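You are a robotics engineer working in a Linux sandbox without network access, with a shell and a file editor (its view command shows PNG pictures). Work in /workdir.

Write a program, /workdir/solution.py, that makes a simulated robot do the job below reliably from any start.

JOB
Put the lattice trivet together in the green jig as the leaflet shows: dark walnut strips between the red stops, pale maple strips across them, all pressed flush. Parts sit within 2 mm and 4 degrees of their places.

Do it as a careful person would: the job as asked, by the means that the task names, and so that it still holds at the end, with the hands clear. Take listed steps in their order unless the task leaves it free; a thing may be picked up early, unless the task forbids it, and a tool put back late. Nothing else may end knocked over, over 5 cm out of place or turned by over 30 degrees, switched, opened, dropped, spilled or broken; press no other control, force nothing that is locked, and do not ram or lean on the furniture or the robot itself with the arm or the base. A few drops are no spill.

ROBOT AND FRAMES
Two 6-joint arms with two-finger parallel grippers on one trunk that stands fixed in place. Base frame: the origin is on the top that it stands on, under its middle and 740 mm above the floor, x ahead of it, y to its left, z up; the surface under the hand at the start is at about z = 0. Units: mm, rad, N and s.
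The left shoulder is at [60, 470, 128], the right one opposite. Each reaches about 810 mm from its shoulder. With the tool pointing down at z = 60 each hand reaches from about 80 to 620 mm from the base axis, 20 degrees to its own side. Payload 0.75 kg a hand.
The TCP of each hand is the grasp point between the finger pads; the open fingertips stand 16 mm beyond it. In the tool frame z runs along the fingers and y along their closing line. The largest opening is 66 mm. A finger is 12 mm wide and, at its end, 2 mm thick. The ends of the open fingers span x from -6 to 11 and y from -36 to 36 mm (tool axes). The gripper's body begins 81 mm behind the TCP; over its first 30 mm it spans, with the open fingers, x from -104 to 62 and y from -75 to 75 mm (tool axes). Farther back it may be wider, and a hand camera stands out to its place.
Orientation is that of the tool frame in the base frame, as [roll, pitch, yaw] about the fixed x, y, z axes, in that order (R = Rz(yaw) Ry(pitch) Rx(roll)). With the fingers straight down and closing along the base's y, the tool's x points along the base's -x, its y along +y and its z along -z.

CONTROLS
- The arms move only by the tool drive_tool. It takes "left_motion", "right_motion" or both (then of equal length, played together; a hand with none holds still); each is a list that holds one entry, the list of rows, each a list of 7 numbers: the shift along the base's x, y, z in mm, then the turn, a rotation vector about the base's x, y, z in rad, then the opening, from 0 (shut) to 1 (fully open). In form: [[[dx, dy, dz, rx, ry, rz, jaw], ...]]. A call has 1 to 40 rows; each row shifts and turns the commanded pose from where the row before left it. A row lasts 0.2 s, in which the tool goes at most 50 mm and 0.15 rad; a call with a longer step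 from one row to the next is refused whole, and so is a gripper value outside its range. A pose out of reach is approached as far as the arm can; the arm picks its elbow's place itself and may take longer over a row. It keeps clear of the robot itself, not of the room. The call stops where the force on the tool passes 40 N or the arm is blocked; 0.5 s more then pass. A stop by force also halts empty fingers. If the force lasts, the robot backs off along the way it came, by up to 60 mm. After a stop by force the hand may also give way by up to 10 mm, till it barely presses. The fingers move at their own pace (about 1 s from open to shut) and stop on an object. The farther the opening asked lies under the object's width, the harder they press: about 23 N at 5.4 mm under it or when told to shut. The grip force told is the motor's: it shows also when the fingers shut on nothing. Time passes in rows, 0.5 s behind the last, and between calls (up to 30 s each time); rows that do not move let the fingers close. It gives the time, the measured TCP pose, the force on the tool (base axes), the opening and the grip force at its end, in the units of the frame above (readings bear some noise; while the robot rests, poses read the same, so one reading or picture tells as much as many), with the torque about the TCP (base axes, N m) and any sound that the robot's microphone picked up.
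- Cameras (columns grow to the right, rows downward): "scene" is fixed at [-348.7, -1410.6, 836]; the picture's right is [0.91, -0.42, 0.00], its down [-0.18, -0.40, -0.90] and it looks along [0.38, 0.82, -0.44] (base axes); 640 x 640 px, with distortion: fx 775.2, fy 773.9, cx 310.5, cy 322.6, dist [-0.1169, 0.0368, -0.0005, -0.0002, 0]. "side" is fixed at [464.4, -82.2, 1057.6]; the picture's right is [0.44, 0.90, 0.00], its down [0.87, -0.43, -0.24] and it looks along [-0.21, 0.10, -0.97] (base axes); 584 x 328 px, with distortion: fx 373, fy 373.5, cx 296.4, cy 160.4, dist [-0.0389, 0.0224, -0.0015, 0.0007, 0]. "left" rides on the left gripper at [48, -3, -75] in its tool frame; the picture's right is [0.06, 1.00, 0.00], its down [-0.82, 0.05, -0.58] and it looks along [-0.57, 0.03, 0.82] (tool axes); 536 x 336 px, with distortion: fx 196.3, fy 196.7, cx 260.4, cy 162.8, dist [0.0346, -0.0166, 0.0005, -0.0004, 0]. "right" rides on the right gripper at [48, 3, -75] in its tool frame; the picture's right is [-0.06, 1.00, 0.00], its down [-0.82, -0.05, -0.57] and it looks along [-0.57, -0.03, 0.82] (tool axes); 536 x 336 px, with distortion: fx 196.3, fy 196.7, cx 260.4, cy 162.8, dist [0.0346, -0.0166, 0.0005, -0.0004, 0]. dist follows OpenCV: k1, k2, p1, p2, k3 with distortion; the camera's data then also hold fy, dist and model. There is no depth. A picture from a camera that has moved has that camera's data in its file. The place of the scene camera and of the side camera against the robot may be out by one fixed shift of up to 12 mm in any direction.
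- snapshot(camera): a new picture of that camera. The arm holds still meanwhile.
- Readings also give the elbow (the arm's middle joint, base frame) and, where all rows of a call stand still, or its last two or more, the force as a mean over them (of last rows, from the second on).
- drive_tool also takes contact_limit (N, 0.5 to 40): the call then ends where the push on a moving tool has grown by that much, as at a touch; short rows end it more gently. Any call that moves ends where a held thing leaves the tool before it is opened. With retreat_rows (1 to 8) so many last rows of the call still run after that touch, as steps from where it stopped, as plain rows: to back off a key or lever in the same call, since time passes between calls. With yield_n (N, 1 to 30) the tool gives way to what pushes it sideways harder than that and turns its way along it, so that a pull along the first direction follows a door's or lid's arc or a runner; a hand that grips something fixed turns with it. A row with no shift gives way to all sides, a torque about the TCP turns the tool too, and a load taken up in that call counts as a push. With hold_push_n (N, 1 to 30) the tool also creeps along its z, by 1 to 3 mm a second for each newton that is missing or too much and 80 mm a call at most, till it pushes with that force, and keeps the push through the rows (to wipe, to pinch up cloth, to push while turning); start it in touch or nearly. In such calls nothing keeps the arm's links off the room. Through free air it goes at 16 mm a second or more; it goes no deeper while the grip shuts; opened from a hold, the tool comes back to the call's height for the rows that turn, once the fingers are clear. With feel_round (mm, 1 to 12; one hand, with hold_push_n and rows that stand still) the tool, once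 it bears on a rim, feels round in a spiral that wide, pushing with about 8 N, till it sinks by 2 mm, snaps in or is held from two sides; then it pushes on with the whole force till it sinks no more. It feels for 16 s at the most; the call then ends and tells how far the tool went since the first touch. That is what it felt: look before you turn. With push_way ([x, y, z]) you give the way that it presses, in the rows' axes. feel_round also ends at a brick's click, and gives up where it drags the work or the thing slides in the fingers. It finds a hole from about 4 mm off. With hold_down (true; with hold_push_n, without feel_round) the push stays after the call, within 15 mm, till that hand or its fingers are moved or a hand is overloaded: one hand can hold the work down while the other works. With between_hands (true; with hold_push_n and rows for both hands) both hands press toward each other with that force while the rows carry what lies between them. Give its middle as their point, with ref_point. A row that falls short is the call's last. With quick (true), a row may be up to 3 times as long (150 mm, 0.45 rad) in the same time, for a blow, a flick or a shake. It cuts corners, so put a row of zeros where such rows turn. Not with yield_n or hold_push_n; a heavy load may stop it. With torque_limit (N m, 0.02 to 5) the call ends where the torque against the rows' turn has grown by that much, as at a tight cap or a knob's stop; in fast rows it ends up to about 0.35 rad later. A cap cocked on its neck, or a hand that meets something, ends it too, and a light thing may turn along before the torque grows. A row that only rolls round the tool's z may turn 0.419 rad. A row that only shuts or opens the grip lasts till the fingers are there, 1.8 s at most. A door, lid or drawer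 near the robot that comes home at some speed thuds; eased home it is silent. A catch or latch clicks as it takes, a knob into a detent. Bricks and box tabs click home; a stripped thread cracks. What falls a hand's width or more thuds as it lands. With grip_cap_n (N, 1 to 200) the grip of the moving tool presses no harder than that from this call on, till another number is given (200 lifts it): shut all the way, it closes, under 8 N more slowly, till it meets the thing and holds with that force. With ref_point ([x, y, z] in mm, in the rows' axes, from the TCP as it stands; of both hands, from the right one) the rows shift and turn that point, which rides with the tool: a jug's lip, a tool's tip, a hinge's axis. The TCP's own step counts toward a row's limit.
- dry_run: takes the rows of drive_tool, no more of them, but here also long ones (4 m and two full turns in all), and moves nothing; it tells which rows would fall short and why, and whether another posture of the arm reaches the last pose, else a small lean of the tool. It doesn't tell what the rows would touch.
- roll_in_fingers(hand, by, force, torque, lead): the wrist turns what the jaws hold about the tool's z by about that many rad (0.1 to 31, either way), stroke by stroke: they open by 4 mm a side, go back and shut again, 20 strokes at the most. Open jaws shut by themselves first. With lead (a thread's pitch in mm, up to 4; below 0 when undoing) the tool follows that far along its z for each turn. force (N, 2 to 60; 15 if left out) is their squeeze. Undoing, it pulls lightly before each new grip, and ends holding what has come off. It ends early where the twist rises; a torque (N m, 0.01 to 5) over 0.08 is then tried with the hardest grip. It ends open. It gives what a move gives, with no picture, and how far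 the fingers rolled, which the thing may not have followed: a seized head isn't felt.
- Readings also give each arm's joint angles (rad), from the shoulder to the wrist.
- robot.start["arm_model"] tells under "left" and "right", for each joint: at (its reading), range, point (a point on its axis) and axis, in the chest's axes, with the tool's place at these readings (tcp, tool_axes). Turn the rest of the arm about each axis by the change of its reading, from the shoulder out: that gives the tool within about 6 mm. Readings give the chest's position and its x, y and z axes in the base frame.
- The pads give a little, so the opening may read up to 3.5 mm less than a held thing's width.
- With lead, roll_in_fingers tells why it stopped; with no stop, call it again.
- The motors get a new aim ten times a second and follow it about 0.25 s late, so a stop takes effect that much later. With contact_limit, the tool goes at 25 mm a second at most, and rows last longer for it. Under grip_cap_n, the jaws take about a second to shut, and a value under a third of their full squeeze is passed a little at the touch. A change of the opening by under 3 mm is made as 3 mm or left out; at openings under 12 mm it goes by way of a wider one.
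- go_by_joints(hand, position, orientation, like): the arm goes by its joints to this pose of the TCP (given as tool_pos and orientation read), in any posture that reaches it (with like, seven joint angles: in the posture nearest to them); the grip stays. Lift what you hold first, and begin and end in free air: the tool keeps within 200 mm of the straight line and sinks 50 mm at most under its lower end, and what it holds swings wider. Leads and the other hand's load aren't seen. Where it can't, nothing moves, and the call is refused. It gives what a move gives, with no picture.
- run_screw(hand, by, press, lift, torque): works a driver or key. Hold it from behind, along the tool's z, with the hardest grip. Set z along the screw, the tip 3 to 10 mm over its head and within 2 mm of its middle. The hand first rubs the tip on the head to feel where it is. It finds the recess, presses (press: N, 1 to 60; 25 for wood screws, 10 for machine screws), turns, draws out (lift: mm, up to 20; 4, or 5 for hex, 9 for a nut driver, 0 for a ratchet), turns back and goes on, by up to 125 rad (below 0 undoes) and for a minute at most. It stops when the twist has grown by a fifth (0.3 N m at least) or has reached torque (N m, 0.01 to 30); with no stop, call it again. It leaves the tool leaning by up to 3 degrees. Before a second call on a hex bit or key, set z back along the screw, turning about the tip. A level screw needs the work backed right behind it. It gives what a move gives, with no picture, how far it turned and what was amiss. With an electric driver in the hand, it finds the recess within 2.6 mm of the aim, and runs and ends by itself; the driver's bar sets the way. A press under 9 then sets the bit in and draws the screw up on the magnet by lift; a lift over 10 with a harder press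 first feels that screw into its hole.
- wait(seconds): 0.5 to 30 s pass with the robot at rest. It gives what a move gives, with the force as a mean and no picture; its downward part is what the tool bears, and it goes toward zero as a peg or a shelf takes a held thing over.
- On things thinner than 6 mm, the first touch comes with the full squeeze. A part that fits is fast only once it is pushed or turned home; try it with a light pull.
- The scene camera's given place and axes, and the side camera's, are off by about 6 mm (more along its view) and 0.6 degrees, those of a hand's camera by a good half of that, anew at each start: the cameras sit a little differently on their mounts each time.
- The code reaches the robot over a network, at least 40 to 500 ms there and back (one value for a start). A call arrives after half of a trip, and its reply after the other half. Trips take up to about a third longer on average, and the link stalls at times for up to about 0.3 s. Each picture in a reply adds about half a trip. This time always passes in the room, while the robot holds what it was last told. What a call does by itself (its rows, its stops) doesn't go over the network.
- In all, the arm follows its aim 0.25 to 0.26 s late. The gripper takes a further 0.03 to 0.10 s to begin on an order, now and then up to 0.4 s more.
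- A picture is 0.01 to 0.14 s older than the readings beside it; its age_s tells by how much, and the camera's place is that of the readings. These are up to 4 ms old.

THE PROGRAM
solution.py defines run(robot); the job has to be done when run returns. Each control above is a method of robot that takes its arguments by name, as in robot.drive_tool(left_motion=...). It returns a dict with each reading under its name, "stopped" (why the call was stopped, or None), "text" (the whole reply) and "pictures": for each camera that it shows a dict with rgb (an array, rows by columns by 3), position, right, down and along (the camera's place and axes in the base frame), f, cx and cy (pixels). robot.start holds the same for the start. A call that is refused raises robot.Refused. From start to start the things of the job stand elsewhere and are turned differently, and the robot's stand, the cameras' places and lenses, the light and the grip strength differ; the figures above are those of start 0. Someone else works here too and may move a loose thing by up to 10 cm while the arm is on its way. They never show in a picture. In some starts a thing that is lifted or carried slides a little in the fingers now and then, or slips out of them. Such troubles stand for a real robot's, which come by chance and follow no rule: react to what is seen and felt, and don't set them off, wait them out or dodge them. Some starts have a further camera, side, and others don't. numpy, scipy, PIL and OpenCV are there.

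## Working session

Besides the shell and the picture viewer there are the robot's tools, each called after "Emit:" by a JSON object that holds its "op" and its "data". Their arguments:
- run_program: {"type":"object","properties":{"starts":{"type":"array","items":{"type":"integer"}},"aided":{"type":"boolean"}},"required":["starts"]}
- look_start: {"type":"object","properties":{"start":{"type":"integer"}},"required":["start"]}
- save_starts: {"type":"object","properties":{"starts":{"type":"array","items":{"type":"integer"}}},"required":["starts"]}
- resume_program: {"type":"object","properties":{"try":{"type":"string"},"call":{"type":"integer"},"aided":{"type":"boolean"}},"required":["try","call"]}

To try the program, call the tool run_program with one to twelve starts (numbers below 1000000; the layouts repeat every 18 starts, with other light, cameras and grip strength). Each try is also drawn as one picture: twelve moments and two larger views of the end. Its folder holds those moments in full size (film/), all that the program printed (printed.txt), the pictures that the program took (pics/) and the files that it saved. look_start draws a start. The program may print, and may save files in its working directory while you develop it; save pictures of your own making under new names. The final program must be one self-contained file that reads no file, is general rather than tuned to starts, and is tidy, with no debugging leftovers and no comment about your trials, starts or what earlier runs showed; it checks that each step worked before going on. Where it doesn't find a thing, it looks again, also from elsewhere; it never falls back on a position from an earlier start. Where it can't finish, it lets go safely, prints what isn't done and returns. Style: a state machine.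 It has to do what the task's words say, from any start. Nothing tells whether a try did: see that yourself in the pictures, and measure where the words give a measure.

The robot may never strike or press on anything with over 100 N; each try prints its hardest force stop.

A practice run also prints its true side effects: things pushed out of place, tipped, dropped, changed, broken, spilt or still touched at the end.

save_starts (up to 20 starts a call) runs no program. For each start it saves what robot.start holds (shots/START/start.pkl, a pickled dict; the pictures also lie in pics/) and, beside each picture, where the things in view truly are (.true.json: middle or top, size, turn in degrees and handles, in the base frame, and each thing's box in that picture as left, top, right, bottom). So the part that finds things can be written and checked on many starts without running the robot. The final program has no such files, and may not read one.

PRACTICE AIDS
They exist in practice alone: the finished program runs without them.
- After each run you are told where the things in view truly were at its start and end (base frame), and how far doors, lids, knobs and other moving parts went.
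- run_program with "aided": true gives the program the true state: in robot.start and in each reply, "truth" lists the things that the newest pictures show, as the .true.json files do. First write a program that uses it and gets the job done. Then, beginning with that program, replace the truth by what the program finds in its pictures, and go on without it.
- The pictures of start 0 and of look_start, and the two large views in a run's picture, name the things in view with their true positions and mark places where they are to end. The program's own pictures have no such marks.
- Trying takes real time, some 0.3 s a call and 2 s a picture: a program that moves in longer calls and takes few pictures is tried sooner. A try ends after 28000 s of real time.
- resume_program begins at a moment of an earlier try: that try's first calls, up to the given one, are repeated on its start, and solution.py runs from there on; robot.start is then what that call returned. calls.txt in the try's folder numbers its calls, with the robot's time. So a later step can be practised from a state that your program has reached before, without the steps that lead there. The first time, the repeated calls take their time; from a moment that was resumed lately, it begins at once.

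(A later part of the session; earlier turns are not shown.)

View /workdir/runs/052_start605/film.png

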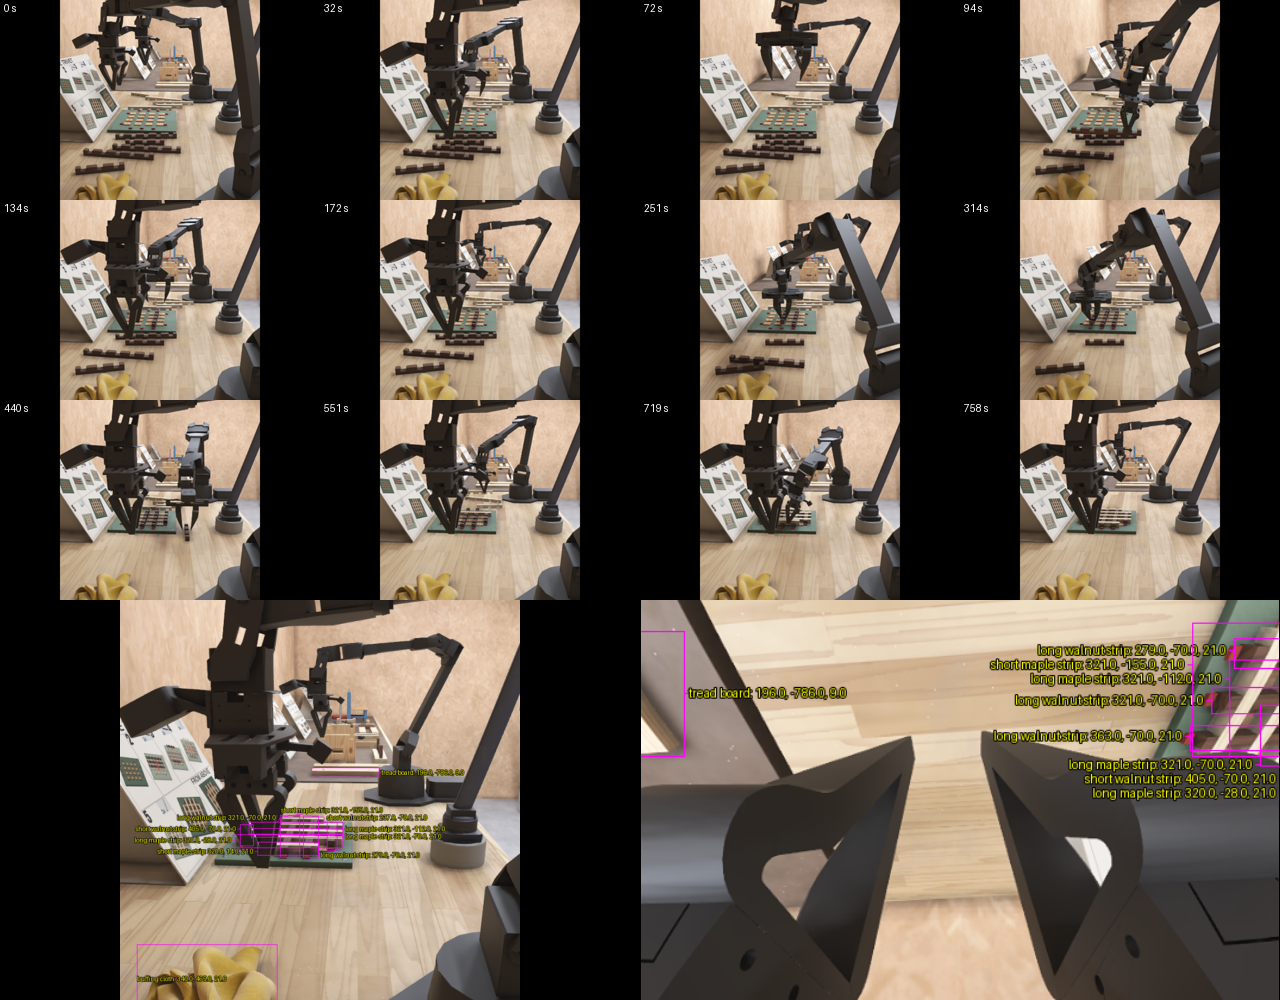

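Emit:
{"op": "run_program", "data": {"starts": [612,613,614,615,616,617,618,619,620,621,622,623]}}

```text
start 612: the program ran to its end; ended at 666 s after 485 calls; force stops 0; side effects: none; picture: runs/053_start612/film.png
truly, at the start (base frame, mm): long walnut strip middle [330.0, 139.0, 9.0], turned 0.0 degrees; long walnut strip middle [330.0, 231.0, 9.0], turned 5.0 degrees; long walnut strip middle [351.0, 292.0, 9.0], turned -1.0 degrees; short walnut strip middle [324.0, 174.0, 9.0], turned -3.0 degrees; short walnut strip middle [355.0, 354.0, 9.0], turned -9.0 degrees; long maple strip middle [328.0, -174.0, 9.0], turned 1.0 degrees; long maple strip middle [368.0, -265.0, 9.0], turned 5.0 degrees; long maple strip middle [314.0, -329.0, 9.0], turned 2.0 degrees; short maple strip middle [250.0, -223.0, 9.0], turned 180.0 degrees; short maple strip middle [253.0, -429.0, 9.0], turned 129.0 degrees; leaflet middle [616.0, 21.0, 133.0], turned -86.0 degrees; buffing cloth middle [390.0, 515.0, 21.0], its own corners [[401.0, 512.0, 1.0], [413.0, 589.0, 1.0], [317.0, 529.0, 1.0], [355.0, 395.0, 10.0]], 19% lying open
truly, at the end (base frame, mm): long walnut strip middle [413.0, -20.0, 21.0], turned -90.0 degrees; long walnut strip middle [329.0, -20.0, 21.0], turned -90.0 degrees; long walnut strip middle [371.0, -20.0, 21.0], turned -90.0 degrees; short walnut strip middle [287.0, -20.0, 21.0], turned -90.0 degrees; short walnut strip middle [455.0, -20.0, 21.0], turned -90.0 degrees; long maple strip middle [371.0, -62.0, 21.0], turned 0.0 degrees; long maple strip middle [371.0, -20.0, 21.0], turned 0.0 degrees; long maple strip middle [371.0, 22.0, 21.0], turned 0.0 degrees; short maple strip middle [371.0, -104.0, 21.0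], turned -180.0 degrees; short maple strip middle [370.0, 65.0, 21.0], turned 0.0 degrees; buffing cloth middle [390.0, 515.0, 21.0], its own corners [[401.0, 512.0, 1.0], [413.0, 589.0, 1.0], [317.0, 529.0, 1.0], [355.0, 395.0, 10.0]], 19% lying open; tread board middle [246.0, -736.0, 9.0], turned -1.0 degrees
The strip has shifted in the fingers.
All ten strips lie flush in their places.

start 613: the program ran to its end; ended at 673 s after 474 calls; force stops 0; side effects: none; picture: runs/053_start613/film.png
truly, at the start (base frame, mm): long walnut strip middle [412.0, 144.0, 9.0], turned 1.0 degrees; long walnut strip middle [402.0, 230.0, 9.0], turned 2.0 degrees; long walnut strip middle [338.0, 289.0, 9.0], turned -2.0 degrees; short walnut strip middle [324.0, 179.0, 9.0], turned -2.0 degrees; short walnut strip middle [428.0, 343.0, 9.0], turned 11.0 degrees; long maple strip middle [231.0, -164.0, 9.0], turned -10.0 degrees; long maple strip middle [371.0, -288.0, 9.0], turned 0.0 degrees; long maple strip middle [359.0, -321.0, 9.0], turned 0.0 degrees; short maple strip middle [427.0, -186.0, 9.0], turned -11.0 degrees; short maple strip middle [268.0, -394.0, 9.0], turned 4.0 degrees; leaflet middle [631.0, -3.0, 133.0], turned -89.0 degrees; buffing cloth middle [390.0, 515.0, 21.0], its own corners [[401.0, 512.0, 1.0], [413.0, 589.0, 1.0], [317.0, 529.0, 1.0], [355.0, 395.0, 10.0]], 19% lying open
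truly, at the end (base frame, mm): long walnut strip middle [413.0, -20.0, 21.0], turned -90.0 degrees; long walnut strip middle [371.0, -20.0, 21.0], turned -90.0 degrees; long walnut strip middle [329.0, -20.0, 21.0], turned -90.0 degrees; short walnut strip middle [286.0, -20.0, 21.0], turned -90.0 degrees; short walnut strip middle [455.0, -20.0, 21.0], turned -90.0 degrees; long maple strip middle [371.0, -20.0, 21.0], turned 0.0 degrees; long maple strip middle [371.0, -62.0, 21.0], turned 0.0 degrees; long maple strip middle [371.0, 22.0, 21.0], turned 0.0 degrees; short maple strip middle [371.0, -104.0, 21.0], turned 0.0 degrees; short maple strip middle [370.0, 64.0, 21.0], turned -180.0 degrees; buffing cloth middle [390.0, 515.0, 21.0], its own corners [[401.0, 512.0, 1.0], [413.0, 589.0, 1.0], [317.0, 529.0, 1.0], [355.0, 395.0, 10.0]], 19% lying open; tread board middle [246.0, -736.0, 9.0], turned -1.0 degrees
CARRY: stopped in row 8 (left hand): the held thing left the tool; the commanded pose is now the measured one
All ten strips lie flush in their places.

start 614: the program ran to its end; ended at 634 s after 457 calls; force stops 0; side effects: none; picture: runs/053_start614/film.png
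truly, at the start (base frame, mm): long walnut strip middle [188.0, 138.0, 9.0], turned 10.0 degrees; long walnut strip middle [276.0, 240.0, 9.0], turned -5.0 degrees; long walnut strip middle [226.0, 282.0, 9.0], turned -1.0 degrees; short walnut strip middle [212.0, 198.0, 9.0], turned 1.0 degrees; short walnut strip middle [304.0, 324.0, 9.0], turned 11.0 degrees; long maple strip middle [143.0, -183.0, 9.0], turned -10.0 degrees; long maple strip middle [267.0, -279.0, 9.0], turned 0.0 degrees; long maple strip middle [208.0, -340.0, 9.0], turned 1.0 degrees; short maple strip middle [175.0, -237.0, 9.0], turned -6.0 degrees; short maple strip middle [340.0, -470.0, 9.0], turned -120.0 degrees; leaflet middle [517.0, 42.0, 133.0], turned -86.0 degrees; buffing cloth middle [290.0, 515.0, 21.0], its own corners [[301.0, 512.0, 1.0], [313.0, 589.0, 1.0], [216.0, 529.0, 1.0], [255.0, 395.0, 10.0]], 19% lying open
truly, at the end (base frame, mm): long walnut strip middle [313.0, -19.0, 21.0], turned -90.0 degrees; long walnut strip middle [271.0, -19.0, 21.0], turned -90.0 degrees; long walnut strip middle [229.0, -20.0, 21.0], turned -90.0 degrees; short walnut strip middle [187.0, -20.0, 21.0], turned -90.0 degrees; short walnut strip middle [355.0, -20.0, 21.0], turned -90.0 degrees; long maple strip middle [271.0, -20.0, 21.0], turned 0.0 degrees; long maple strip middle [271.0, -62.0, 21.0], turned 0.0 degrees; long maple strip middle [271.0, 22.0, 21.0], turned -180.0 degrees; short maple strip middle [271.0, -104.0, 21.0], turned 0.0 degrees; short maple strip middle [271.0, 65.0, 21.0], turned 0.0 degrees; buffing cloth middle [290.0, 515.0, 21.0], its own corners [[301.0, 512.0, 1.0], [313.0, 589.0, 1.0], [216.0, 529.0, 1.0], [255.0, 395.0, 10.0]], 19% lying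 open; tread board middle [146.0, -736.0, 9.0], turned 0.0 degrees
The strip has shifted in the fingers.
All ten strips lie flush in their places.

start 615: the program ran to its end; ended at 740 s after 481 calls; force stops 0; side effects: none; picture: runs/053_start615/film.png
truly, at the start (base frame, mm): long walnut strip middle [366.0, 39.0, 9.0], turned 0.0 degrees; long walnut strip middle [403.0, 137.0, 9.0], turned -1.0 degrees; long walnut strip middle [333.0, 191.0, 9.0], turned 3.0 degrees; short walnut strip middle [393.0, 90.0, 9.0], turned -6.0 degrees; short walnut strip middle [478.0, 258.0, 9.0], turned -1.0 degrees; long maple strip middle [301.0, -275.0, 9.0], turned -11.0 degrees; long maple strip middle [345.0, -386.0, 9.0], turned -2.0 degrees; long maple strip middle [407.0, -451.0, 9.0], turned -12.0 degrees; short maple strip middle [302.0, -347.0, 9.0], turned 2.0 degrees; short maple strip middle [418.0, -583.0, 9.0], turned -143.0 degrees; leaflet middle [622.0, -125.0, 133.0], turned -90.0 degrees; buffing cloth middle [390.0, 415.0, 21.0], its own corners [[401.0, 412.0, 1.0], [413.0, 489.0, 1.0], [316.0, 429.0, 1.0], [355.0, 295.0, 10.0]], 19% lying open
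truly, at the end (base frame, mm): long walnut strip middle [371.0, -120.0, 21.0], turned 90.0 degrees; long walnut strip middle [413.0, -120.0, 21.0], turned -90.0 degrees; long walnut strip middle [329.0, -120.0, 21.0], turned -90.0 degrees; short walnut strip middle [287.0, -120.0, 21.0], turned -90.0 degrees; short walnut strip middle [455.0, -120.0, 21.0], turned -90.0 degrees; long maple strip middle [371.0, -162.0, 21.0], turned 0.0 degrees; long maple strip middle [371.0, -78.0, 21.0], turned 0.0 degrees; long maple strip middle [371.0, -120.0, 21.0], turned 0.0 degrees; short maple strip middle [371.0, -204.0, 21.0], turned 0.0 degrees; short maple strip middle [371.0, -36.0, 21.0], turned 180.0 degrees; buffing cloth middle [390.0, 415.0, 21.0], its own corners [[401.0, 412.0, 1.0], [413.0, 489.0, 1.0], [316.0, 429.0, 1.0], [355.0, 295.0, 10.0]], 19% lying open; cork rubbing block middle [516.0, 760.0, 25.0], turned -70.0 degrees; tread board middle [246.0, -836.0, 9.0], turned 0.0 degrees
The strip no longer lies as it did.
All ten strips lie flush in their places.

start 616: the program ran to its end; ended at 803 s after 534 calls; force stops 0; side effects: none; picture: runs/053_start616/film.png
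truly, at the start (base frame, mm): long walnut strip middle [321.0, -8.0, 9.0], turned 6.0 degrees; long walnut strip middle [352.0, 98.0, 9.0], turned -2.0 degrees; long walnut strip middle [359.0, 131.0, 9.0], turned 0.0 degrees; short walnut strip middle [392.0, 33.0, 9.0], turned 0.0 degrees; short walnut strip middle [245.0, 170.0, 9.0], turned -3.0 degrees; long maple strip middle [308.0, -328.0, 9.0], turned -11.0 degrees; long maple strip middle [394.0, -434.0, 9.0], turned 1.0 degrees; long maple strip middle [391.0, -493.0, 9.0], turned 13.0 degrees; short maple strip middle [392.0, -384.0, 9.0], turned -5.0 degrees; short maple strip middle [362.0, -617.0, 9.0], turned -5.0 degrees; leaflet middle [619.0, -159.0, 133.0], turned -94.0 degrees; buffing cloth middle [390.0, 365.0, 21.0], its own corners [[401.0, 362.0, 1.0], [413.0, 439.0, 1.0], [317.0, 379.0, 1.0], [355.0, 245.0, 10.0]], 19% lying open
truly, at the end (base frame, mm): long walnut strip middle [329.0, -170.0, 21.0], turned 90.0 degrees; long walnut strip middle [371.0, -170.0, 21.0], turned 90.0 degrees; long walnut strip middle [413.0, -170.0, 21.0], turned 90.0 degrees; short walnut strip middle [287.0, -170.0, 21.0], turned 90.0 degrees; short walnut strip middle [455.0, -170.0, 21.0], turned -90.0 degrees; long maple strip middle [371.0, -212.0, 21.0], turned 0.0 degrees; long maple strip middle [371.0, -170.0, 21.0], turned 0.0 degrees; long maple strip middle [371.0, -128.0, 21.0], turned 0.0 degrees; short maple strip middle [371.0, -254.0, 21.0], turned 0.0 degrees; short maple strip middle [370.0, -86.0, 21.0], turned 0.0 degrees; buffing cloth middle [390.0, 365.0, 21.0], its own corners [[401.0, 362.0, 1.0], [413.0, 439.0, 1.0], [317.0, 379.0, 1.0], [355.0, 245.0, 10.0]], 19% lying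 open; cork rubbing block middle [516.0, 710.0, 25.0], turned -70.0 degrees; wax pot middle [341.0, 825.0, 27.0], turned -90.0 degrees; tung oil bottle middle [461.0, 830.0, 47.0], turned -90.0 degrees; leaflet middle [619.0, -159.0, 133.0], turned -94.0 degrees
The long walnut strip in row +1 does not go in.
The strip has shifted in the fingers.
All ten strips lie flush in their places.

start 617: the program ran to its end; ended at 683 s after 450 calls; force stops 0; side effects: none; picture: runs/053_start617/film.png
truly, at the start (base frame, mm): long walnut strip middle [384.0, 206.0, 9.0], turned 177.0 degrees; long walnut strip middle [360.0, 293.0, 9.0], turned 1.0 degrees; long walnut strip middle [427.0, 348.0, 9.0], turned 0.0 degrees; short walnut strip middle [334.0, 257.0, 9.0], turned -4.0 degrees; short walnut strip middle [433.0, 435.0, 9.0], turned 10.0 degrees; long maple strip middle [367.0, -134.0, 9.0], turned 0.0 degrees; long maple strip middle [381.0, -220.0, 9.0], turned -4.0 degrees; long maple strip middle [348.0, -301.0, 9.0], turned -4.0 degrees; short maple strip middle [457.0, -180.0, 9.0], turned 0.0 degrees; short maple strip middle [363.0, -406.0, 9.0], turned -24.0 degrees; leaflet middle [627.0, 73.0, 133.0], turned -91.0 degrees; buffing cloth middle [390.0, 565.0, 21.0], its own corners [[401.0, 562.0, 1.0], [413.0, 639.0, 1.0], [316.0, 579.0, 1.0], [355.0, 445.0, 10.0]], 19% lying open
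truly, at the end (base frame, mm): long walnut strip middle [371.0, 31.0, 21.0], turned 90.0 degrees; long walnut strip middle [413.0, 31.0, 21.0], turned -90.0 degrees; long walnut strip middle [329.0, 31.0, 21.0], turned -90.0 degrees; short walnut strip middle [287.0, 30.0, 21.0], turned -90.0 degrees; short walnut strip middle [455.0, 30.0, 21.0], turned -90.0 degrees; long maple strip middle [371.0, -12.0, 21.0], turned 0.0 degrees; long maple strip middle [371.0, 72.0, 21.0], turned -180.0 degrees; long maple strip middle [371.0, 30.0, 21.0], turned 0.0 degrees; short maple strip middle [371.0, -54.0, 21.0], turned 0.0 degrees; short maple strip middle [371.0, 115.0, 21.0], turned -180.0 degrees; buffing cloth middle [390.0, 565.0, 21.0], its own corners [[401.0, 562.0, 1.0], [413.0, 639.0, 1.0], [316.0, 579.0, 1.0], [355.0, 445.0, 10.0]], 19% lying open; tread board middle [246.0, -686.0, 9.0], turned 0.0 degrees; leg board middle [301.0, -855.0, 60.0], turned -92.0 degrees
The strip no longer lies as it did.
The strip has shifted in the fingers.
All ten strips lie flush in their places.

start 618: the program ran to its end; ended at 715 s after 501 calls; force stops 0; side effects: none; picture: runs/053_start618/film.png
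truly, at the start (base frame, mm): long walnut strip middle [260.0, 89.0, 9.0], turned -3.0 degrees; long walnut strip middle [313.0, 190.0, 9.0], turned -4.0 degrees; long walnut strip middle [296.0, 226.0, 9.0], turned 0.0 degrees; short walnut strip middle [236.0, 134.0, 9.0], turned 10.0 degrees; short walnut strip middle [296.0, 286.0, 9.0], turned -13.0 degrees; long maple strip middle [237.0, -245.0, 9.0], turned 0.0 degrees; long maple strip middle [242.0, -330.0, 9.0], turned -6.0 degrees; long maple strip middle [255.0, -380.0, 9.0], turned -2.0 degrees; short maple strip middle [250.0, -281.0, 9.0], turned -1.0 degrees; short maple strip middle [317.0, -426.0, 9.0], turned 14.0 degrees; leaflet middle [529.0, -131.0, 133.0], turned -91.0 degrees; buffing cloth middle [290.0, 465.0, 21.0], its own corners [[301.0, 462.0, 1.0], [313.0, 539.0, 1.0], [217.0, 479.0, 1.0], [255.0, 345.0, 10.0]], 19% lying open
truly, at the end (base frame, mm): long walnut strip middle [313.0, -70.0, 21.0], turned -90.0 degrees; long walnut strip middle [229.0, -70.0, 21.0], turned -90.0 degrees; long walnut strip middle [271.0, -70.0, 21.0], turned -90.0 degrees; short walnut strip middle [187.0, -70.0, 21.0], turned -90.0 degrees; short walnut strip middle [355.0, -70.0, 21.0], turned -90.0 degrees; long maple strip middle [271.0, -112.0, 21.0], turned 0.0 degrees; long maple strip middle [271.0, -70.0, 21.0], turned 0.0 degrees; long maple strip middle [271.0, -28.0, 21.0], turned -180.0 degrees; short maple strip middle [271.0, -154.0, 21.0], turned 0.0 degrees; short maple strip middle [270.0, 14.0, 21.0], turned 0.0 degrees; buffing cloth middle [290.0, 465.0, 21.0], its own corners [[301.0, 462.0, 1.0], [313.0, 539.0, 1.0], [217.0, 479.0, 1.0], [255.0, 345.0, 10.0]], 19%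 lying open; tread board middle [146.0, -786.0, 9.0], turned -1.0 degrees; leaflet middle [529.0, -131.0, 133.0], turned -91.0 degrees; cork rubbing block middle [416.0, 810.0, 25.0], turned -70.0 degrees
CARRY: stopped in row 7 (left hand): the held thing left the tool; the commanded pose is now the measured one
The strip has shifted in the fingers.
CARRY: stopped in row 8 (right hand): the held thing left the tool; the commanded pose is now the measured one
All ten strips lie flush in their places.

start 619: the program ran to its end; ended at 829 s after 492 calls; force stops 0; side effects: none; picture: runs/053_start619/film.png
truly, at the start (base frame, mm): long walnut strip middle [358.0, 200.0, 9.0], turned -4.0 degrees; long walnut strip middle [321.0, 298.0, 9.0], turned -1.0 degrees; long walnut strip middle [360.0, 341.0, 9.0], turned 2.0 degrees; short walnut strip middle [322.0, 261.0, 9.0], turned -1.0 degrees; short walnut strip middle [278.0, 398.0, 9.0], turned -17.0 degrees; long maple strip middle [330.0, -136.0, 9.0], turned 3.0 degrees; long maple strip middle [371.0, -235.0, 9.0], turned 2.0 degrees; long maple strip middle [359.0, -271.0, 9.0], turned 0.0 degrees; short maple strip middle [284.0, -185.0, 9.0], turned 4.0 degrees; short maple strip middle [385.0, -364.0, 9.0], turned -120.0 degrees; leaflet middle [630.0, 20.0, 133.0], turned -89.0 degrees; buffing cloth middle [390.0, 565.0, 21.0], its own corners [[401.0, 562.0, 1.0], [413.0, 639.0, 1.0], [317.0, 579.0, 1.0], [355.0, 445.0, 10.0]], 19% lying open
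truly, at the end (base frame, mm): long walnut strip middle [413.0, 30.0, 21.0], turned -90.0 degrees; long walnut strip middle [329.0, 30.0, 21.0], turned -90.0 degrees; long walnut strip middle [371.0, 30.0, 21.0], turned -90.0 degrees; short walnut strip middle [287.0, 30.0, 21.0], turned -90.0 degrees; short walnut strip middle [455.0, 30.0, 21.0], turned -90.0 degrees; long maple strip middle [371.0, -12.0, 21.0], turned 0.0 degrees; long maple strip middle [371.0, 30.0, 21.0], turned 0.0 degrees; long maple strip middle [371.0, 72.0, 21.0], turned -180.0 degrees; short maple strip middle [371.0, -54.0, 21.0], turned 0.0 degrees; short maple strip middle [370.0, 115.0, 21.0], turned 0.0 degrees; buffing cloth middle [390.0, 565.0, 21.0], its own corners [[401.0, 562.0, 1.0], [413.0, 639.0, 1.0], [317.0, 579.0, 1.0], [355.0, 445.0, 10.0]], 19% lying open; tread board middle [246.0, -686.0, 9.0], turned -1.0 degrees; leg board middle [301.0, -855.0, 60.0], turned -92.0 degrees
The strip no longer lies as it did.
The strip no longer lies as it did.
All ten strips lie flush in their places.

start 620: the program ran to its end; ended at 1533 s after 767 calls; force stops 0; side effects: none; picture: runs/053_start620/film.png
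truly, at the start (base frame, mm): long walnut strip middle [363.0, 202.0, 9.0], turned -4.0 degrees; long walnut strip middle [279.0, 283.0, 9.0], turned 1.0 degrees; long walnut strip middle [416.0, 335.0, 9.0], turned 1.0 degrees; short walnut strip middle [357.0, 245.0, 9.0], turned -2.0 degrees; short walnut strip middle [442.0, 417.0, 9.0], turned 25.0 degrees; long maple strip middle [341.0, -127.0, 9.0], turned 0.0 degrees; long maple strip middle [357.0, -225.0, 9.0], turned 2.0 degrees; long maple strip middle [359.0, -264.0, 9.0], turned 2.0 degrees; short maple strip middle [382.0, -173.0, 9.0], turned 9.0 degrees; short maple strip middle [350.0, -337.0, 9.0], turned -27.0 degrees; leaflet middle [622.0, 52.0, 133.0], turned -89.0 degrees; buffing cloth middle [390.0, 565.0, 21.0], its own corners [[401.0, 562.0, 1.0], [413.0, 639.0, 1.0], [317.0, 579.0, 1.0], [355.0, 445.0, 10.0]], 19% lying open
truly, at the end (base frame, mm): long walnut strip middle [371.0, 30.0, 21.0], turned -90.0 degrees; long walnut strip middle [329.0, 30.0, 21.0], turned -90.0 degrees; long walnut strip middle [413.0, 30.0, 21.0], turned -90.0 degrees; short walnut strip middle [287.0, 30.0, 21.0], turned -90.0 degrees; short walnut strip middle [455.0, 30.0, 21.0], turned -90.0 degrees; long maple strip middle [371.0, -12.0, 21.0], turned 0.0 degrees; long maple strip middle [371.0, 30.0, 21.0], turned 0.0 degrees; long maple strip middle [371.0, 72.0, 21.0], turned 180.0 degrees; short maple strip middle [370.0, -54.0, 21.0], turned 0.0 degrees; short maple strip middle [371.0, 115.0, 21.0], turned 180.0 degrees; buffing cloth middle [390.0, 565.0, 21.0], its own corners [[401.0, 562.0, 1.0], [413.0, 639.0, 1.0], [317.0, 579.0, 1.0], [355.0, 445.0, 10.0]], 19% lying open;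 tread board middle [246.0, -686.0, 9.0], turned -1.0 degrees; leg board middle [301.0, -855.0, 60.0], turned -92.0 degrees
The long walnut strip in row +1 is not in its place.
The strip no longer lies as it did.
No strip for the next slot is in sight and in reach.
The strip no longer lies as it did.
All ten strips lie flush in their places.

start 621: the program ran to its end; ended at 850 s after 506 calls; force stops 0; side effects: none; picture: runs/053_start621/film.png
truly, at the start (base frame, mm): long walnut strip middle [359.0, 95.0, 9.0], turned -7.0 degrees; long walnut strip middle [290.0, 196.0, 9.0], turned -3.0 degrees; long walnut strip middle [346.0, 243.0, 9.0], turned 0.0 degrees; short walnut strip middle [335.0, 144.0, 9.0], turned 2.0 degrees; short walnut strip middle [425.0, 294.0, 9.0], turned 16.0 degrees; long maple strip middle [270.0, -217.0, 9.0], turned 0.0 degrees; long maple strip middle [342.0, -317.0, 9.0], turned -3.0 degrees; long maple strip middle [256.0, -397.0, 9.0], turned -4.0 degrees; short maple strip middle [349.0, -275.0, 9.0], turned -1.0 degrees; short maple strip middle [354.0, -471.0, 9.0], turned -167.0 degrees; leaflet middle [580.0, -114.0, 133.0], turned -89.0 degrees; buffing cloth middle [340.0, 465.0, 21.0], its own corners [[351.0, 462.0, 1.0], [363.0, 539.0, 1.0], [267.0, 479.0, 1.0], [305.0, 345.0, 10.0]], 19% lying open
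truly, at the end (base frame, mm): long walnut strip middle [363.0, -70.0, 21.0], turned -90.0 degrees; long walnut strip middle [279.0, -70.0, 21.0], turned -90.0 degrees; long walnut strip middle [321.0, -70.0, 21.0], turned -90.0 degrees; short walnut strip middle [237.0, -70.0, 21.0], turned -90.0 degrees; short walnut strip middle [405.0, -70.0, 21.0], turned -90.0 degrees; long maple strip middle [321.0, -112.0, 21.0], turned 0.0 degrees; long maple strip middle [321.0, -70.0, 21.0], turned 0.0 degrees; long maple strip middle [321.0, -28.0, 21.0], turned 0.0 degrees; short maple strip middle [321.0, -154.0, 21.0], turned 0.0 degrees; short maple strip middle [320.0, 14.0, 21.0], turned -180.0 degrees; buffing cloth middle [340.0, 465.0, 21.0], its own corners [[351.0, 462.0, 1.0], [363.0, 539.0, 1.0], [267.0, 479.0, 1.0], [305.0, 345.0, 10.0]], 19% lying open; tread board middle [196.0, -786.0, 9.0], turned -1.0 degrees; cork rubbing block middle [466.0, 810.0, 25.0], turned -70.0 degrees
GRIP: the arm fell short of its aim
The strip has shifted in the fingers.
All ten strips lie flush in their places.

start 622: the program ran to its end; ended at 915 s after 501 calls; force stops 0; side effects: none; picture: runs/053_start622/film.png
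truly, at the start (base frame, mm): long walnut strip middle [284.0, 46.0, 9.0], turned -4.0 degrees; long walnut strip middle [269.0, 130.0, 9.0], turned 1.0 degrees; long walnut strip middle [331.0, 174.0, 9.0], turned -1.0 degrees; short walnut strip middle [207.0, 89.0, 9.0], turned 6.0 degrees; short walnut strip middle [276.0, 259.0, 9.0], turned 13.0 degrees; long maple strip middle [274.0, -283.0, 9.0], turned -8.0 degrees; long maple strip middle [223.0, -377.0, 9.0], turned 2.0 degrees; long maple strip middle [317.0, -419.0, 9.0], turned -1.0 degrees; short maple strip middle [286.0, -339.0, 9.0], turned -3.0 degrees; short maple strip middle [301.0, -487.0, 9.0], turned -33.0 degrees; leaflet middle [517.0, -183.0, 133.0], turned -90.0 degrees; buffing cloth middle [290.0, 415.0, 21.0], its own corners [[301.0, 412.0, 1.0], [313.0, 489.0, 1.0], [216.0, 429.0, 1.0], [255.0, 295.0, 10.0]], 19% lying open
truly, at the end (base frame, mm): long walnut strip middle [313.0, -120.0, 21.0], turned -90.0 degrees; long walnut strip middle [271.0, -120.0, 21.0], turned -90.0 degrees; long walnut strip middle [229.0, -120.0, 21.0], turned -90.0 degrees; short walnut strip middle [187.0, -120.0, 21.0], turned -90.0 degrees; short walnut strip middle [355.0, -120.0, 21.0], turned -90.0 degrees; long maple strip middle [271.0, -162.0, 21.0], turned 0.0 degrees; long maple strip middle [271.0, -78.0, 21.0], turned -180.0 degrees; long maple strip middle [271.0, -120.0, 21.0], turned 0.0 degrees; short maple strip middle [271.0, -204.0, 21.0], turned 0.0 degrees; short maple strip middle [270.0, -36.0, 21.0], turned 0.0 degrees; buffing cloth middle [290.0, 415.0, 21.0], its own corners [[301.0, 412.0, 1.0], [313.0, 489.0, 1.0], [216.0, 429.0, 1.0], [255.0, 295.0, 10.0]],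 19% lying open; leaflet middle [517.0, -183.0, 133.0], turned -90.0 degrees
The strip has shifted in the fingers.
All ten strips lie flush in their places.

start 623: the program ran to its end; ended at 717 s after 488 calls; force stops 0; side effects: none; picture: runs/053_start623/film.png
truly, at the start (base frame, mm): long walnut strip middle [298.0, 96.0, 9.0], turned -173.0 degrees; long walnut strip middle [286.0, 191.0, 9.0], turned 178.0 degrees; long walnut strip middle [363.0, 234.0, 9.0], turned 177.0 degrees; short walnut strip middle [296.0, 146.0, 9.0], turned 4.0 degrees; short walnut strip middle [391.0, 315.0, 9.0], turned 17.0 degrees; long maple strip middle [321.0, -236.0, 9.0], turned 0.0 degrees; long maple strip middle [212.0, -336.0, 9.0], turned 1.0 degrees; long maple strip middle [267.0, -405.0, 9.0], turned -17.0 degrees; short maple strip middle [228.0, -277.0, 9.0], turned 5.0 degrees; short maple strip middle [408.0, -511.0, 9.0], turned 152.0 degrees; leaflet middle [567.0, -61.0, 133.0], turned -89.0 degrees; buffing cloth middle [340.0, 465.0, 21.0], its own corners [[351.0, 462.0, 1.0], [363.0, 539.0, 1.0], [267.0, 479.0, 1.0], [305.0, 345.0, 10.0]], 19% lying open
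truly, at the end (base frame, mm): long walnut strip middle [321.0, -70.0, 21.0], turned 90.0 degrees; long walnut strip middle [279.0, -70.0, 21.0], turned 90.0 degrees; long walnut strip middle [363.0, -70.0, 21.0], turned 90.0 degrees; short walnut strip middle [237.0, -70.0, 21.0], turned -90.0 degrees; short walnut strip middle [405.0, -70.0, 21.0], turned -90.0 degrees; long maple strip middle [321.0, -112.0, 21.0], turned 0.0 degrees; long maple strip middle [321.0, -70.0, 21.0], turned -180.0 degrees; long maple strip middle [321.0, -28.0, 21.0], turned -180.0 degrees; short maple strip middle [321.0, -154.0, 21.0], turned 0.0 degrees; short maple strip middle [320.0, 14.0, 21.0], turned -180.0 degrees; buffing cloth middle [340.0, 465.0, 21.0], its own corners [[351.0, 462.0, 1.0], [363.0, 539.0, 1.0], [267.0, 479.0, 1.0], [305.0, 345.0, 10.0]], 19% lying open; tread board middle [196.0, -786.0, 9.0], turned -1.0 degrees; cork rubbing block middle [466.0, 810.0, 25.0], turned -70.0 degrees
CARRY: stopped in row 7 (left hand): the held thing left the tool; the commanded pose is now the measured one
The strip no longer lies as it did.
All ten strips lie flush in their places.
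```

```bash
cd /workdir; ls runs/053_start620 runs/053_start620/film | head -40; ls runs/053_start620/pics | wc -l; cat runs/053_start620/printed.txt; awk 'NR%1==0' runs/053_start620/calls.txt | cut -c1-150 | head -20
```

```text
runs/053_start620:
calls.txt
film
film.png
pics
printed.txt
solution.py

runs/053_start620/film:
00_0s.png
01_57s.png
02_94s.png
03_152s.png
04_244s.png
05_340s.png
06_549s.png
07_717s.png
08_901s.png
09_1111s.png
10_1303s.png
11_1533s.png
358
The long walnut strip in row +1 is not in its place.
The strip no longer lies as it did.
No strip for the next slot is in sight and in reach.
The strip no longer lies as it did.
All ten strips lie flush in their places.
1 2.1 s go_by_joints
2 5.6 s go_by_joints
3 5.8 s dry_run
4 9.3 s drive_tool
5 9.5 s snapshot
6 10.3 s dry_run
7 13.0 s drive_tool
8 13.2 s snapshot
9 14.0 s dry_run
10 18.8 s drive_tool
11 19.0 s snapshot
12 19.7 s dry_run
13 22.4 s drive_tool
14 22.7 s snapshot
15 23.5 s dry_run
16 27.2 s drive_tool
17 27.4 s dry_run
18 31.4 s drive_tool
19 31.6 s snapshot
20 32.5 s dry_run
```

View /workdir/runs/053_start620/film.png

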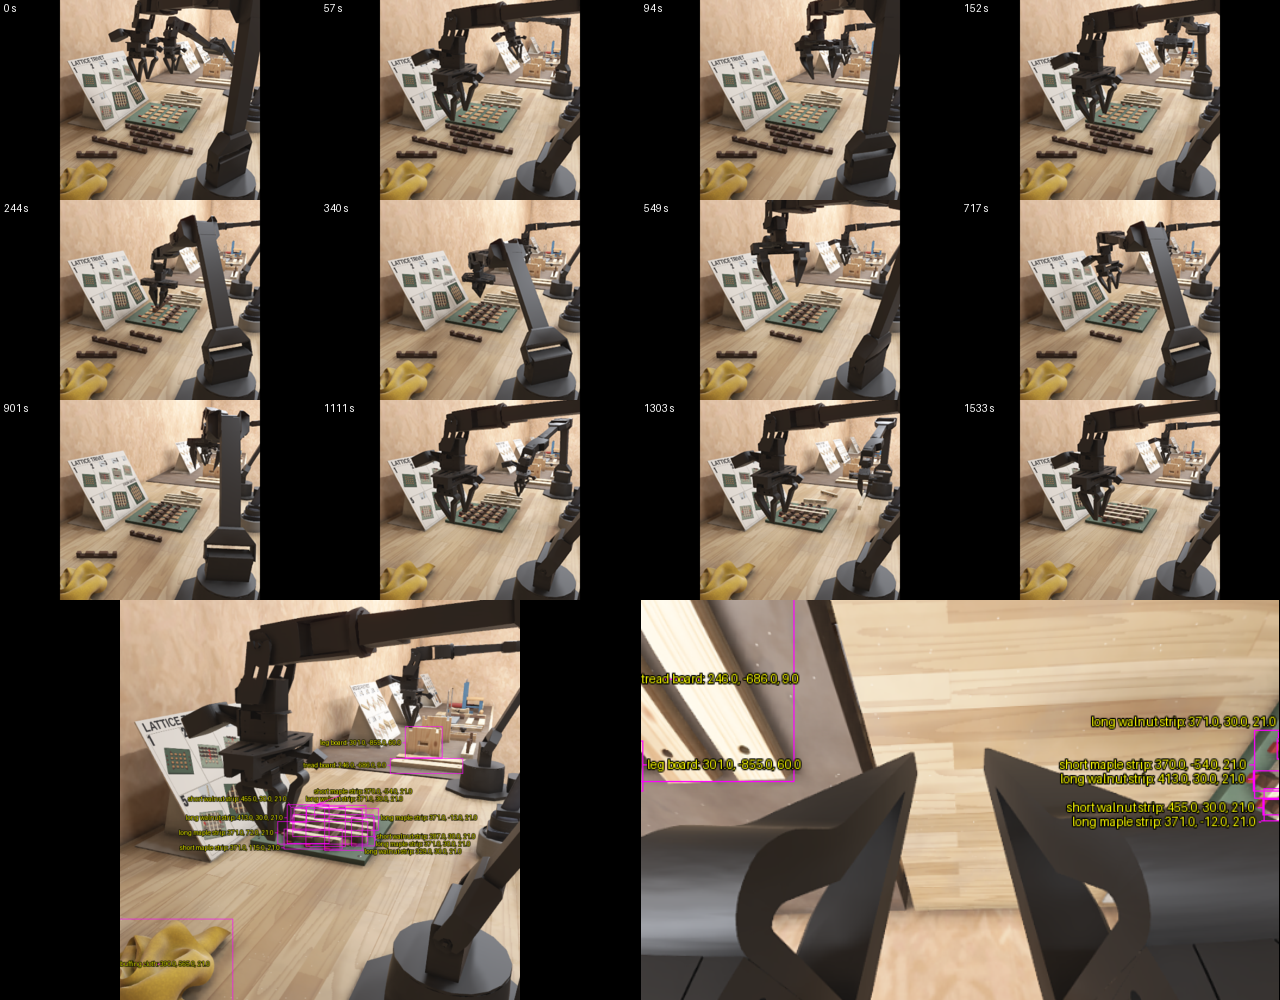

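```bash
cd /workdir; cat dev/mos2.py; grep -n snapshot runs/053_start620/calls.txt | awk '{printf "%d:%s/%ss  ", NR, $1, $2} END {print ""}' | fold -w 200; ls runs/053_start620/pics | sed -n '1,12p'; sed -n '1780,1892p' solution.py
```

```text
# mosaic by snapshot number (1-based), optional crop zoom
import cv2,numpy as np,glob,sys
d=sys.argv[1]; ns=[int(x) for x in sys.argv[2].split(',')]; per=int(sys.argv[3]); zoom=len(sys.argv)>4
fs=sorted(f for f in glob.glob(f'/workdir/runs/{d}/pics/*.png') if not f.split('/')[-1].startswith('000'))
fs.sort(key=lambda f:int(f.split('/')[-1].split('_')[0]))
ims=[]
for n in ns:
    im=np.ascontiguousarray(cv2.imread(fs[n-1])[::-1,::-1])
    if zoom: im=cv2.resize(im[60:300,150:400],None,fx=1.6,fy=1.6,interpolation=cv2.INTER_CUBIC)
    cv2.putText(im,str(n),(5,25),0,0.8,(0,255,255),2); ims.append(im)
ims+=[ims[0]*0]*(-len(ims)%per)
cv2.imwrite('/workdir/tmp/a.png',np.vstack([np.hstack(ims[i:i+per]) for i in range(0,len(ims),per)]))
1:5:5/9.5s  2:8:8/13.2s  3:11:11/19.0s  4:14:14/22.7s  5:19:19/31.6s  6:22:22/35.5s  7:25:25/41.2s  8:28:28/44.9s  9:31:31/49.3s  10:34:34/57.3s  11:37:37/62.4s  12:42:42/70.5s  13:45:45/76.5s  14:48:
48/83.8s  15:51:51/88.7s  16:54:54/93.9s  17:57:57/98.5s  18:60:60/103.4s  19:63:63/108.2s  20:66:66/112.6s  21:71:71/120.7s  22:74:74/125.2s  23:77:77/132.0s  24:80:80/135.5s  25:83:83/140.5s  26:86:
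86/144.3s  27:89:89/148.1s  28:92:92/152.0s  29:97:97/163.8s  30:100:100/167.3s  31:103:103/174.1s  32:106:106/176.7s  33:110:110/182.1s  34:112:112/184.4s  35:117:117/195.7s  36:120:120/201.6s  37:12
7:127/213.4s  38:133:133/220.1s  39:137:137/226.2s  40:139:139/228.7s  41:144:144/240.6s  42:147:147/246.4s  43:154:154/258.5s  44:160:160/265.8s  45:169:169/277.8s  46:173:173/283.9s  47:175:175/286.
2s  48:180:180/298.8s  49:183:183/304.6s  50:190:190/316.6s  51:193:193/319.6s  52:201:201/333.7s  53:207:207/340.7s  54:216:216/352.6s  55:219:219/363.3s  56:225:225/391.2s  57:230:230/404.8s  58:233
:233/415.1s  59:236:236/418.3s  60:239:239/425.5s  61:244:244/440.2s  62:247:247/448.1s  63:250:250/456.8s  64:253:253/461.6s  65:256:256/468.4s  66:259:259/475.6s  67:262:262/482.7s  68:265:265/487.3
s  69:268:268/495.0s  70:273:273/504.9s  71:276:276/508.9s  72:279:279/516.4s  73:282:282/536.3s  74:285:285/551.8s  75:288:288/558.2s  76:291:291/569.8s  77:294:294/579.2s  78:297:297/599.9s  79:300:
300/609.7s  80:303:303/625.5s  81:308:308/644.3s  82:312:312/652.3s  83:314:314/656.3s  84:316:316/659.3s  85:319:319/664.1s  86:324:324/685.2s  87:327:327/700.2s  88:330:330/716.9s  89:333:333/733.8s
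  90:336:336/737.2s  91:339:339/747.1s  92:344:344/771.0s  93:347:347/779.5s  94:350:350/790.5s  95:353:353/797.0s  96:356:356/803.9s  97:359:359/813.1s  98:362:362/821.7s  99:365:365/826.8s  100:368:
368/835.2s  101:373:373/844.4s  102:376:376/848.1s  103:379:379/854.6s  104:382:382/863.5s  105:385:385/871.2s  106:388:388/878.1s  107:391:391/890.0s  108:394:394/907.8s  109:397:397/917.4s  110:400:
400/926.5s  111:405:405/943.4s  112:408:408/949.1s  113:411:411/954.0s  114:422:422/973.2s  115:432:432/990.3s  116:436:436/997.6s  117:438:438/999.9s  118:443:443/1011.1s  119:446:446/1016.4s  120:45
2:452/1026.1s  121:461:461/1037.7s  122:465:465/1044.6s  123:467:467/1046.8s  124:472:472/1060.4s  125:475:475/1065.6s  126:482:482/1077.5s  127:491:491/1088.9s  128:500:500/1100.9s  129:506:506/1110.
8s  130:508:508/1113.0s  131:513:513/1120.5s  132:516:516/1124.7s  133:528:528/1145.2s  134:534:534/1152.7s  135:543:543/1164.6s  136:547:547/1168.4s  137:549:549/1170.8s  138:554:554/1178.7s  139:557
:557/1183.2s  140:568:568/1201.5s  141:576:576/1216.1s  142:585:585/1227.8s  143:588:588/1231.7s  144:591:591/1235.3s  145:594:594/1246.7s  146:599:599/1259.3s  147:602:602/1268.9s  148:606:606/1279.2
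s  149:609:609/1282.0s  150:613:613/1289.5s  151:615:615/1291.8s  152:631:631/1323.1s  153:633:633/1325.4s  154:639:639/1341.7s  155:642:642/1346.7s  156:652:652/1363.0s  157:658:658/1370.0s  158:667:
667/1382.0s  159:673:673/1390.6s  160:675:675/1392.9s  161:680:680/1400.5s  162:683:683/1403.9s  163:690:690/1413.6s  164:696:696/1420.1s  165:706:706/1434.2s  166:710:710/1439.6s  167:712:712/1441.9s
  168:728:728/1474.1s  169:730:730/1476.5s  170:736:736/1491.9s  171:739:739/1496.0s  172:746:746/1505.8s  173:752:752/1512.4s  174:761:761/1524.8s  175:764:764/1527.8s  
000_left.json
000_left.png
000_right.json
000_right.png
000_scene.json
000_scene.png
000_side.json
000_side.png
006_left.json
006_left.png
010_left.json
010_left.png
            (self.bench.loose if upright else self.lost).append(strip.at(goal))
            self.let_go()
            return State.PLAN if upright else self.setback("A fallen strip has been put aside.", State.PLAN)
        *stroke, back, upright = tipping_stages(arm.pose @ strip.pose, inverse(strip.pose))
        self.held, self.lost = None, [strip.at(goal)]
        for tool, (opening, _, _) in zip(stroke, TIPPING_STROKE):
            arm.opening = opening
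            arm.follow(arm.path([tool] * 3), free=False)
        arm.go(back, upright, speed=15)
        return self.setback("A fallen strip has been tipped over.", State.SURVEY)

    def seat(self):
        """Lines the strip up over its slot by sight, lowers it, and looks whether it has gone in."""
        move, bench = self.move, self.bench
        arm, goal, slot = move.arm, move.goal, move.slot
        walnut = slot.wood == WALNUT
        # A walnut strip is aimed at the chamfer of the near stop, down which the fingers can push it.
        # An outer row has blocks on its inner side only: it is set down beside them, and a finger slides it home.
        back, inward = -goal[:3, 0] * walnut, -bench.jig[:3, 0] * int(slot.row / 2) * walnut
        hover, aim = (10 if walnut else 24), frame(0.5 * back - 0.6 * inward) @ goal
        for slack in (0, 0.3, 0.7, 1.1):
            # A little aside from the slot, no edge of the jig lies close behind the strip's end.
            self.bring(raised(goal, hover + 5) @ frame((6, 0, 0)), speed=15)
            if not self.is_ready_to_seat():
                return self.put_aside("The strip has shifted in the fingers.")
            self.line_up(raised(aim, hover))
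            self.land(aim, walnut)
            seen = self.watch(((0.2, 0.1, 0.3), (0.1, 1.5, 0.1)))
            if seen and is_seated(seen, aim, slack):
                self.lost = [seen]      # till the fingers are clear of it
                self.let_go(inward)
                self.lost = []
                # The fingers have pushed the near end down; a maple strip's far end always needs a press.
                proud = seen.miss(goal)[:, 2] > (2.2, 1.2 if walnut else -np.inf)
                self.slot, self.presses, self.pressed = slot, press_points(seen.at(goal))[proud], []
                return State.PRESS
            arm.go(raised(arm.pose, hover - self.felt_miss(goal)[:, 2].min()), speed=10)
        return self.put_aside(f"The {slot} does not go in.")

    def press(self):
        """Presses the strip flush with the shut fingertips."""
        bench, slot = self.bench, self.slot
        bench.filled.append(slot)
        self.pressed.append(slot)
        self.unchecked = [slot, *self.unchecked]
        if slot.length == SHORT and not any(other.length == SHORT for other in bench.open_slots()):
            self.doubt_lattice()
        force = 8 if slot.wood == WALNUT else 14 + 6 * self.pressed.count(slot)
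        heights = [self.press_at(point, force) for point in self.presses]
        if max(heights, default=0) > PLATE_TOP + HEIGHT + 4.5:
            return self.reopen(slot, None)
        return State.CHECK

    def check(self):
        """Looks at a filled slot till one view shows its strip in place; else the strip counts as loose."""
        bench, slot = self.bench, self.unchecked[0]
        astray = []
        for picture, camera in self.looks(views_of(slot.strip(bench.jig), 75, 0)):
            for each in set(self.unchecked):
                strip = bench.measure(picture, camera, each)
                if strip and (abs(strip.miss(each.strip(bench.jig).pose)) < (1.5, 1.4, 2.4)).all():
                    self.unchecked = [other for other in self.unchecked if other != each]
                elif strip and each == slot:
                    astray.append(strip)
            if slot not in self.unchecked:
                return State.PLAN
        return self.reopen(slot, max(astray, key=lambda strip: strip.shown * strip.support ** 4, default=None))

    def recover(self):
        """After a stop or a loss: lifts the hand, then puts its strip aside or goes to look for it."""
        arm = self.active
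        if not self.bench.sightings or arm is None:
            return State.CALIBRATE
        if self.held and not self.is_holding():
            self.held, self.lost = None, [self.held.at(arm.pose @ self.held.pose)]
        self.come_free()
        if self.held:
            self.bench.barred.append(self.move.goal[:3, 3])
            return self.put_aside("The strip is put aside.")
        self.doubt_lattice()
        return State.PLAN

    def give_up(self):
        """Puts down what is held and tells what is left undone."""
        with suppress(Stopped, self.robot.Refused):
            if self.held and self.is_holding():
                self.come_free()
                self.put_aside("Giving up.")
                self.carry()
                self.set_aside()
        self.held = None
        with suppress(Stopped, self.robot.Refused):
            if self.active:
                self.come_free()
        for slot in itertools.chain(*STEPS):
            if slot not in self.bench.filled or slot in self.unchecked:
                print(f"Not done: the {slot}.")
        return self.withdraw()

    def finish(self):
        print("All ten strips lie flush in their places.")
        return self.withdraw()

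    def withdraw(self):
        with suppress(Stopped, self.robot.Refused):
            if self.active:
                self.active.set_opening(GRIP_OPENING)
                self.use(self.arms[self.active is self.arms[0]])
        return State.END


def run(robot):
    Job(robot).run()
```

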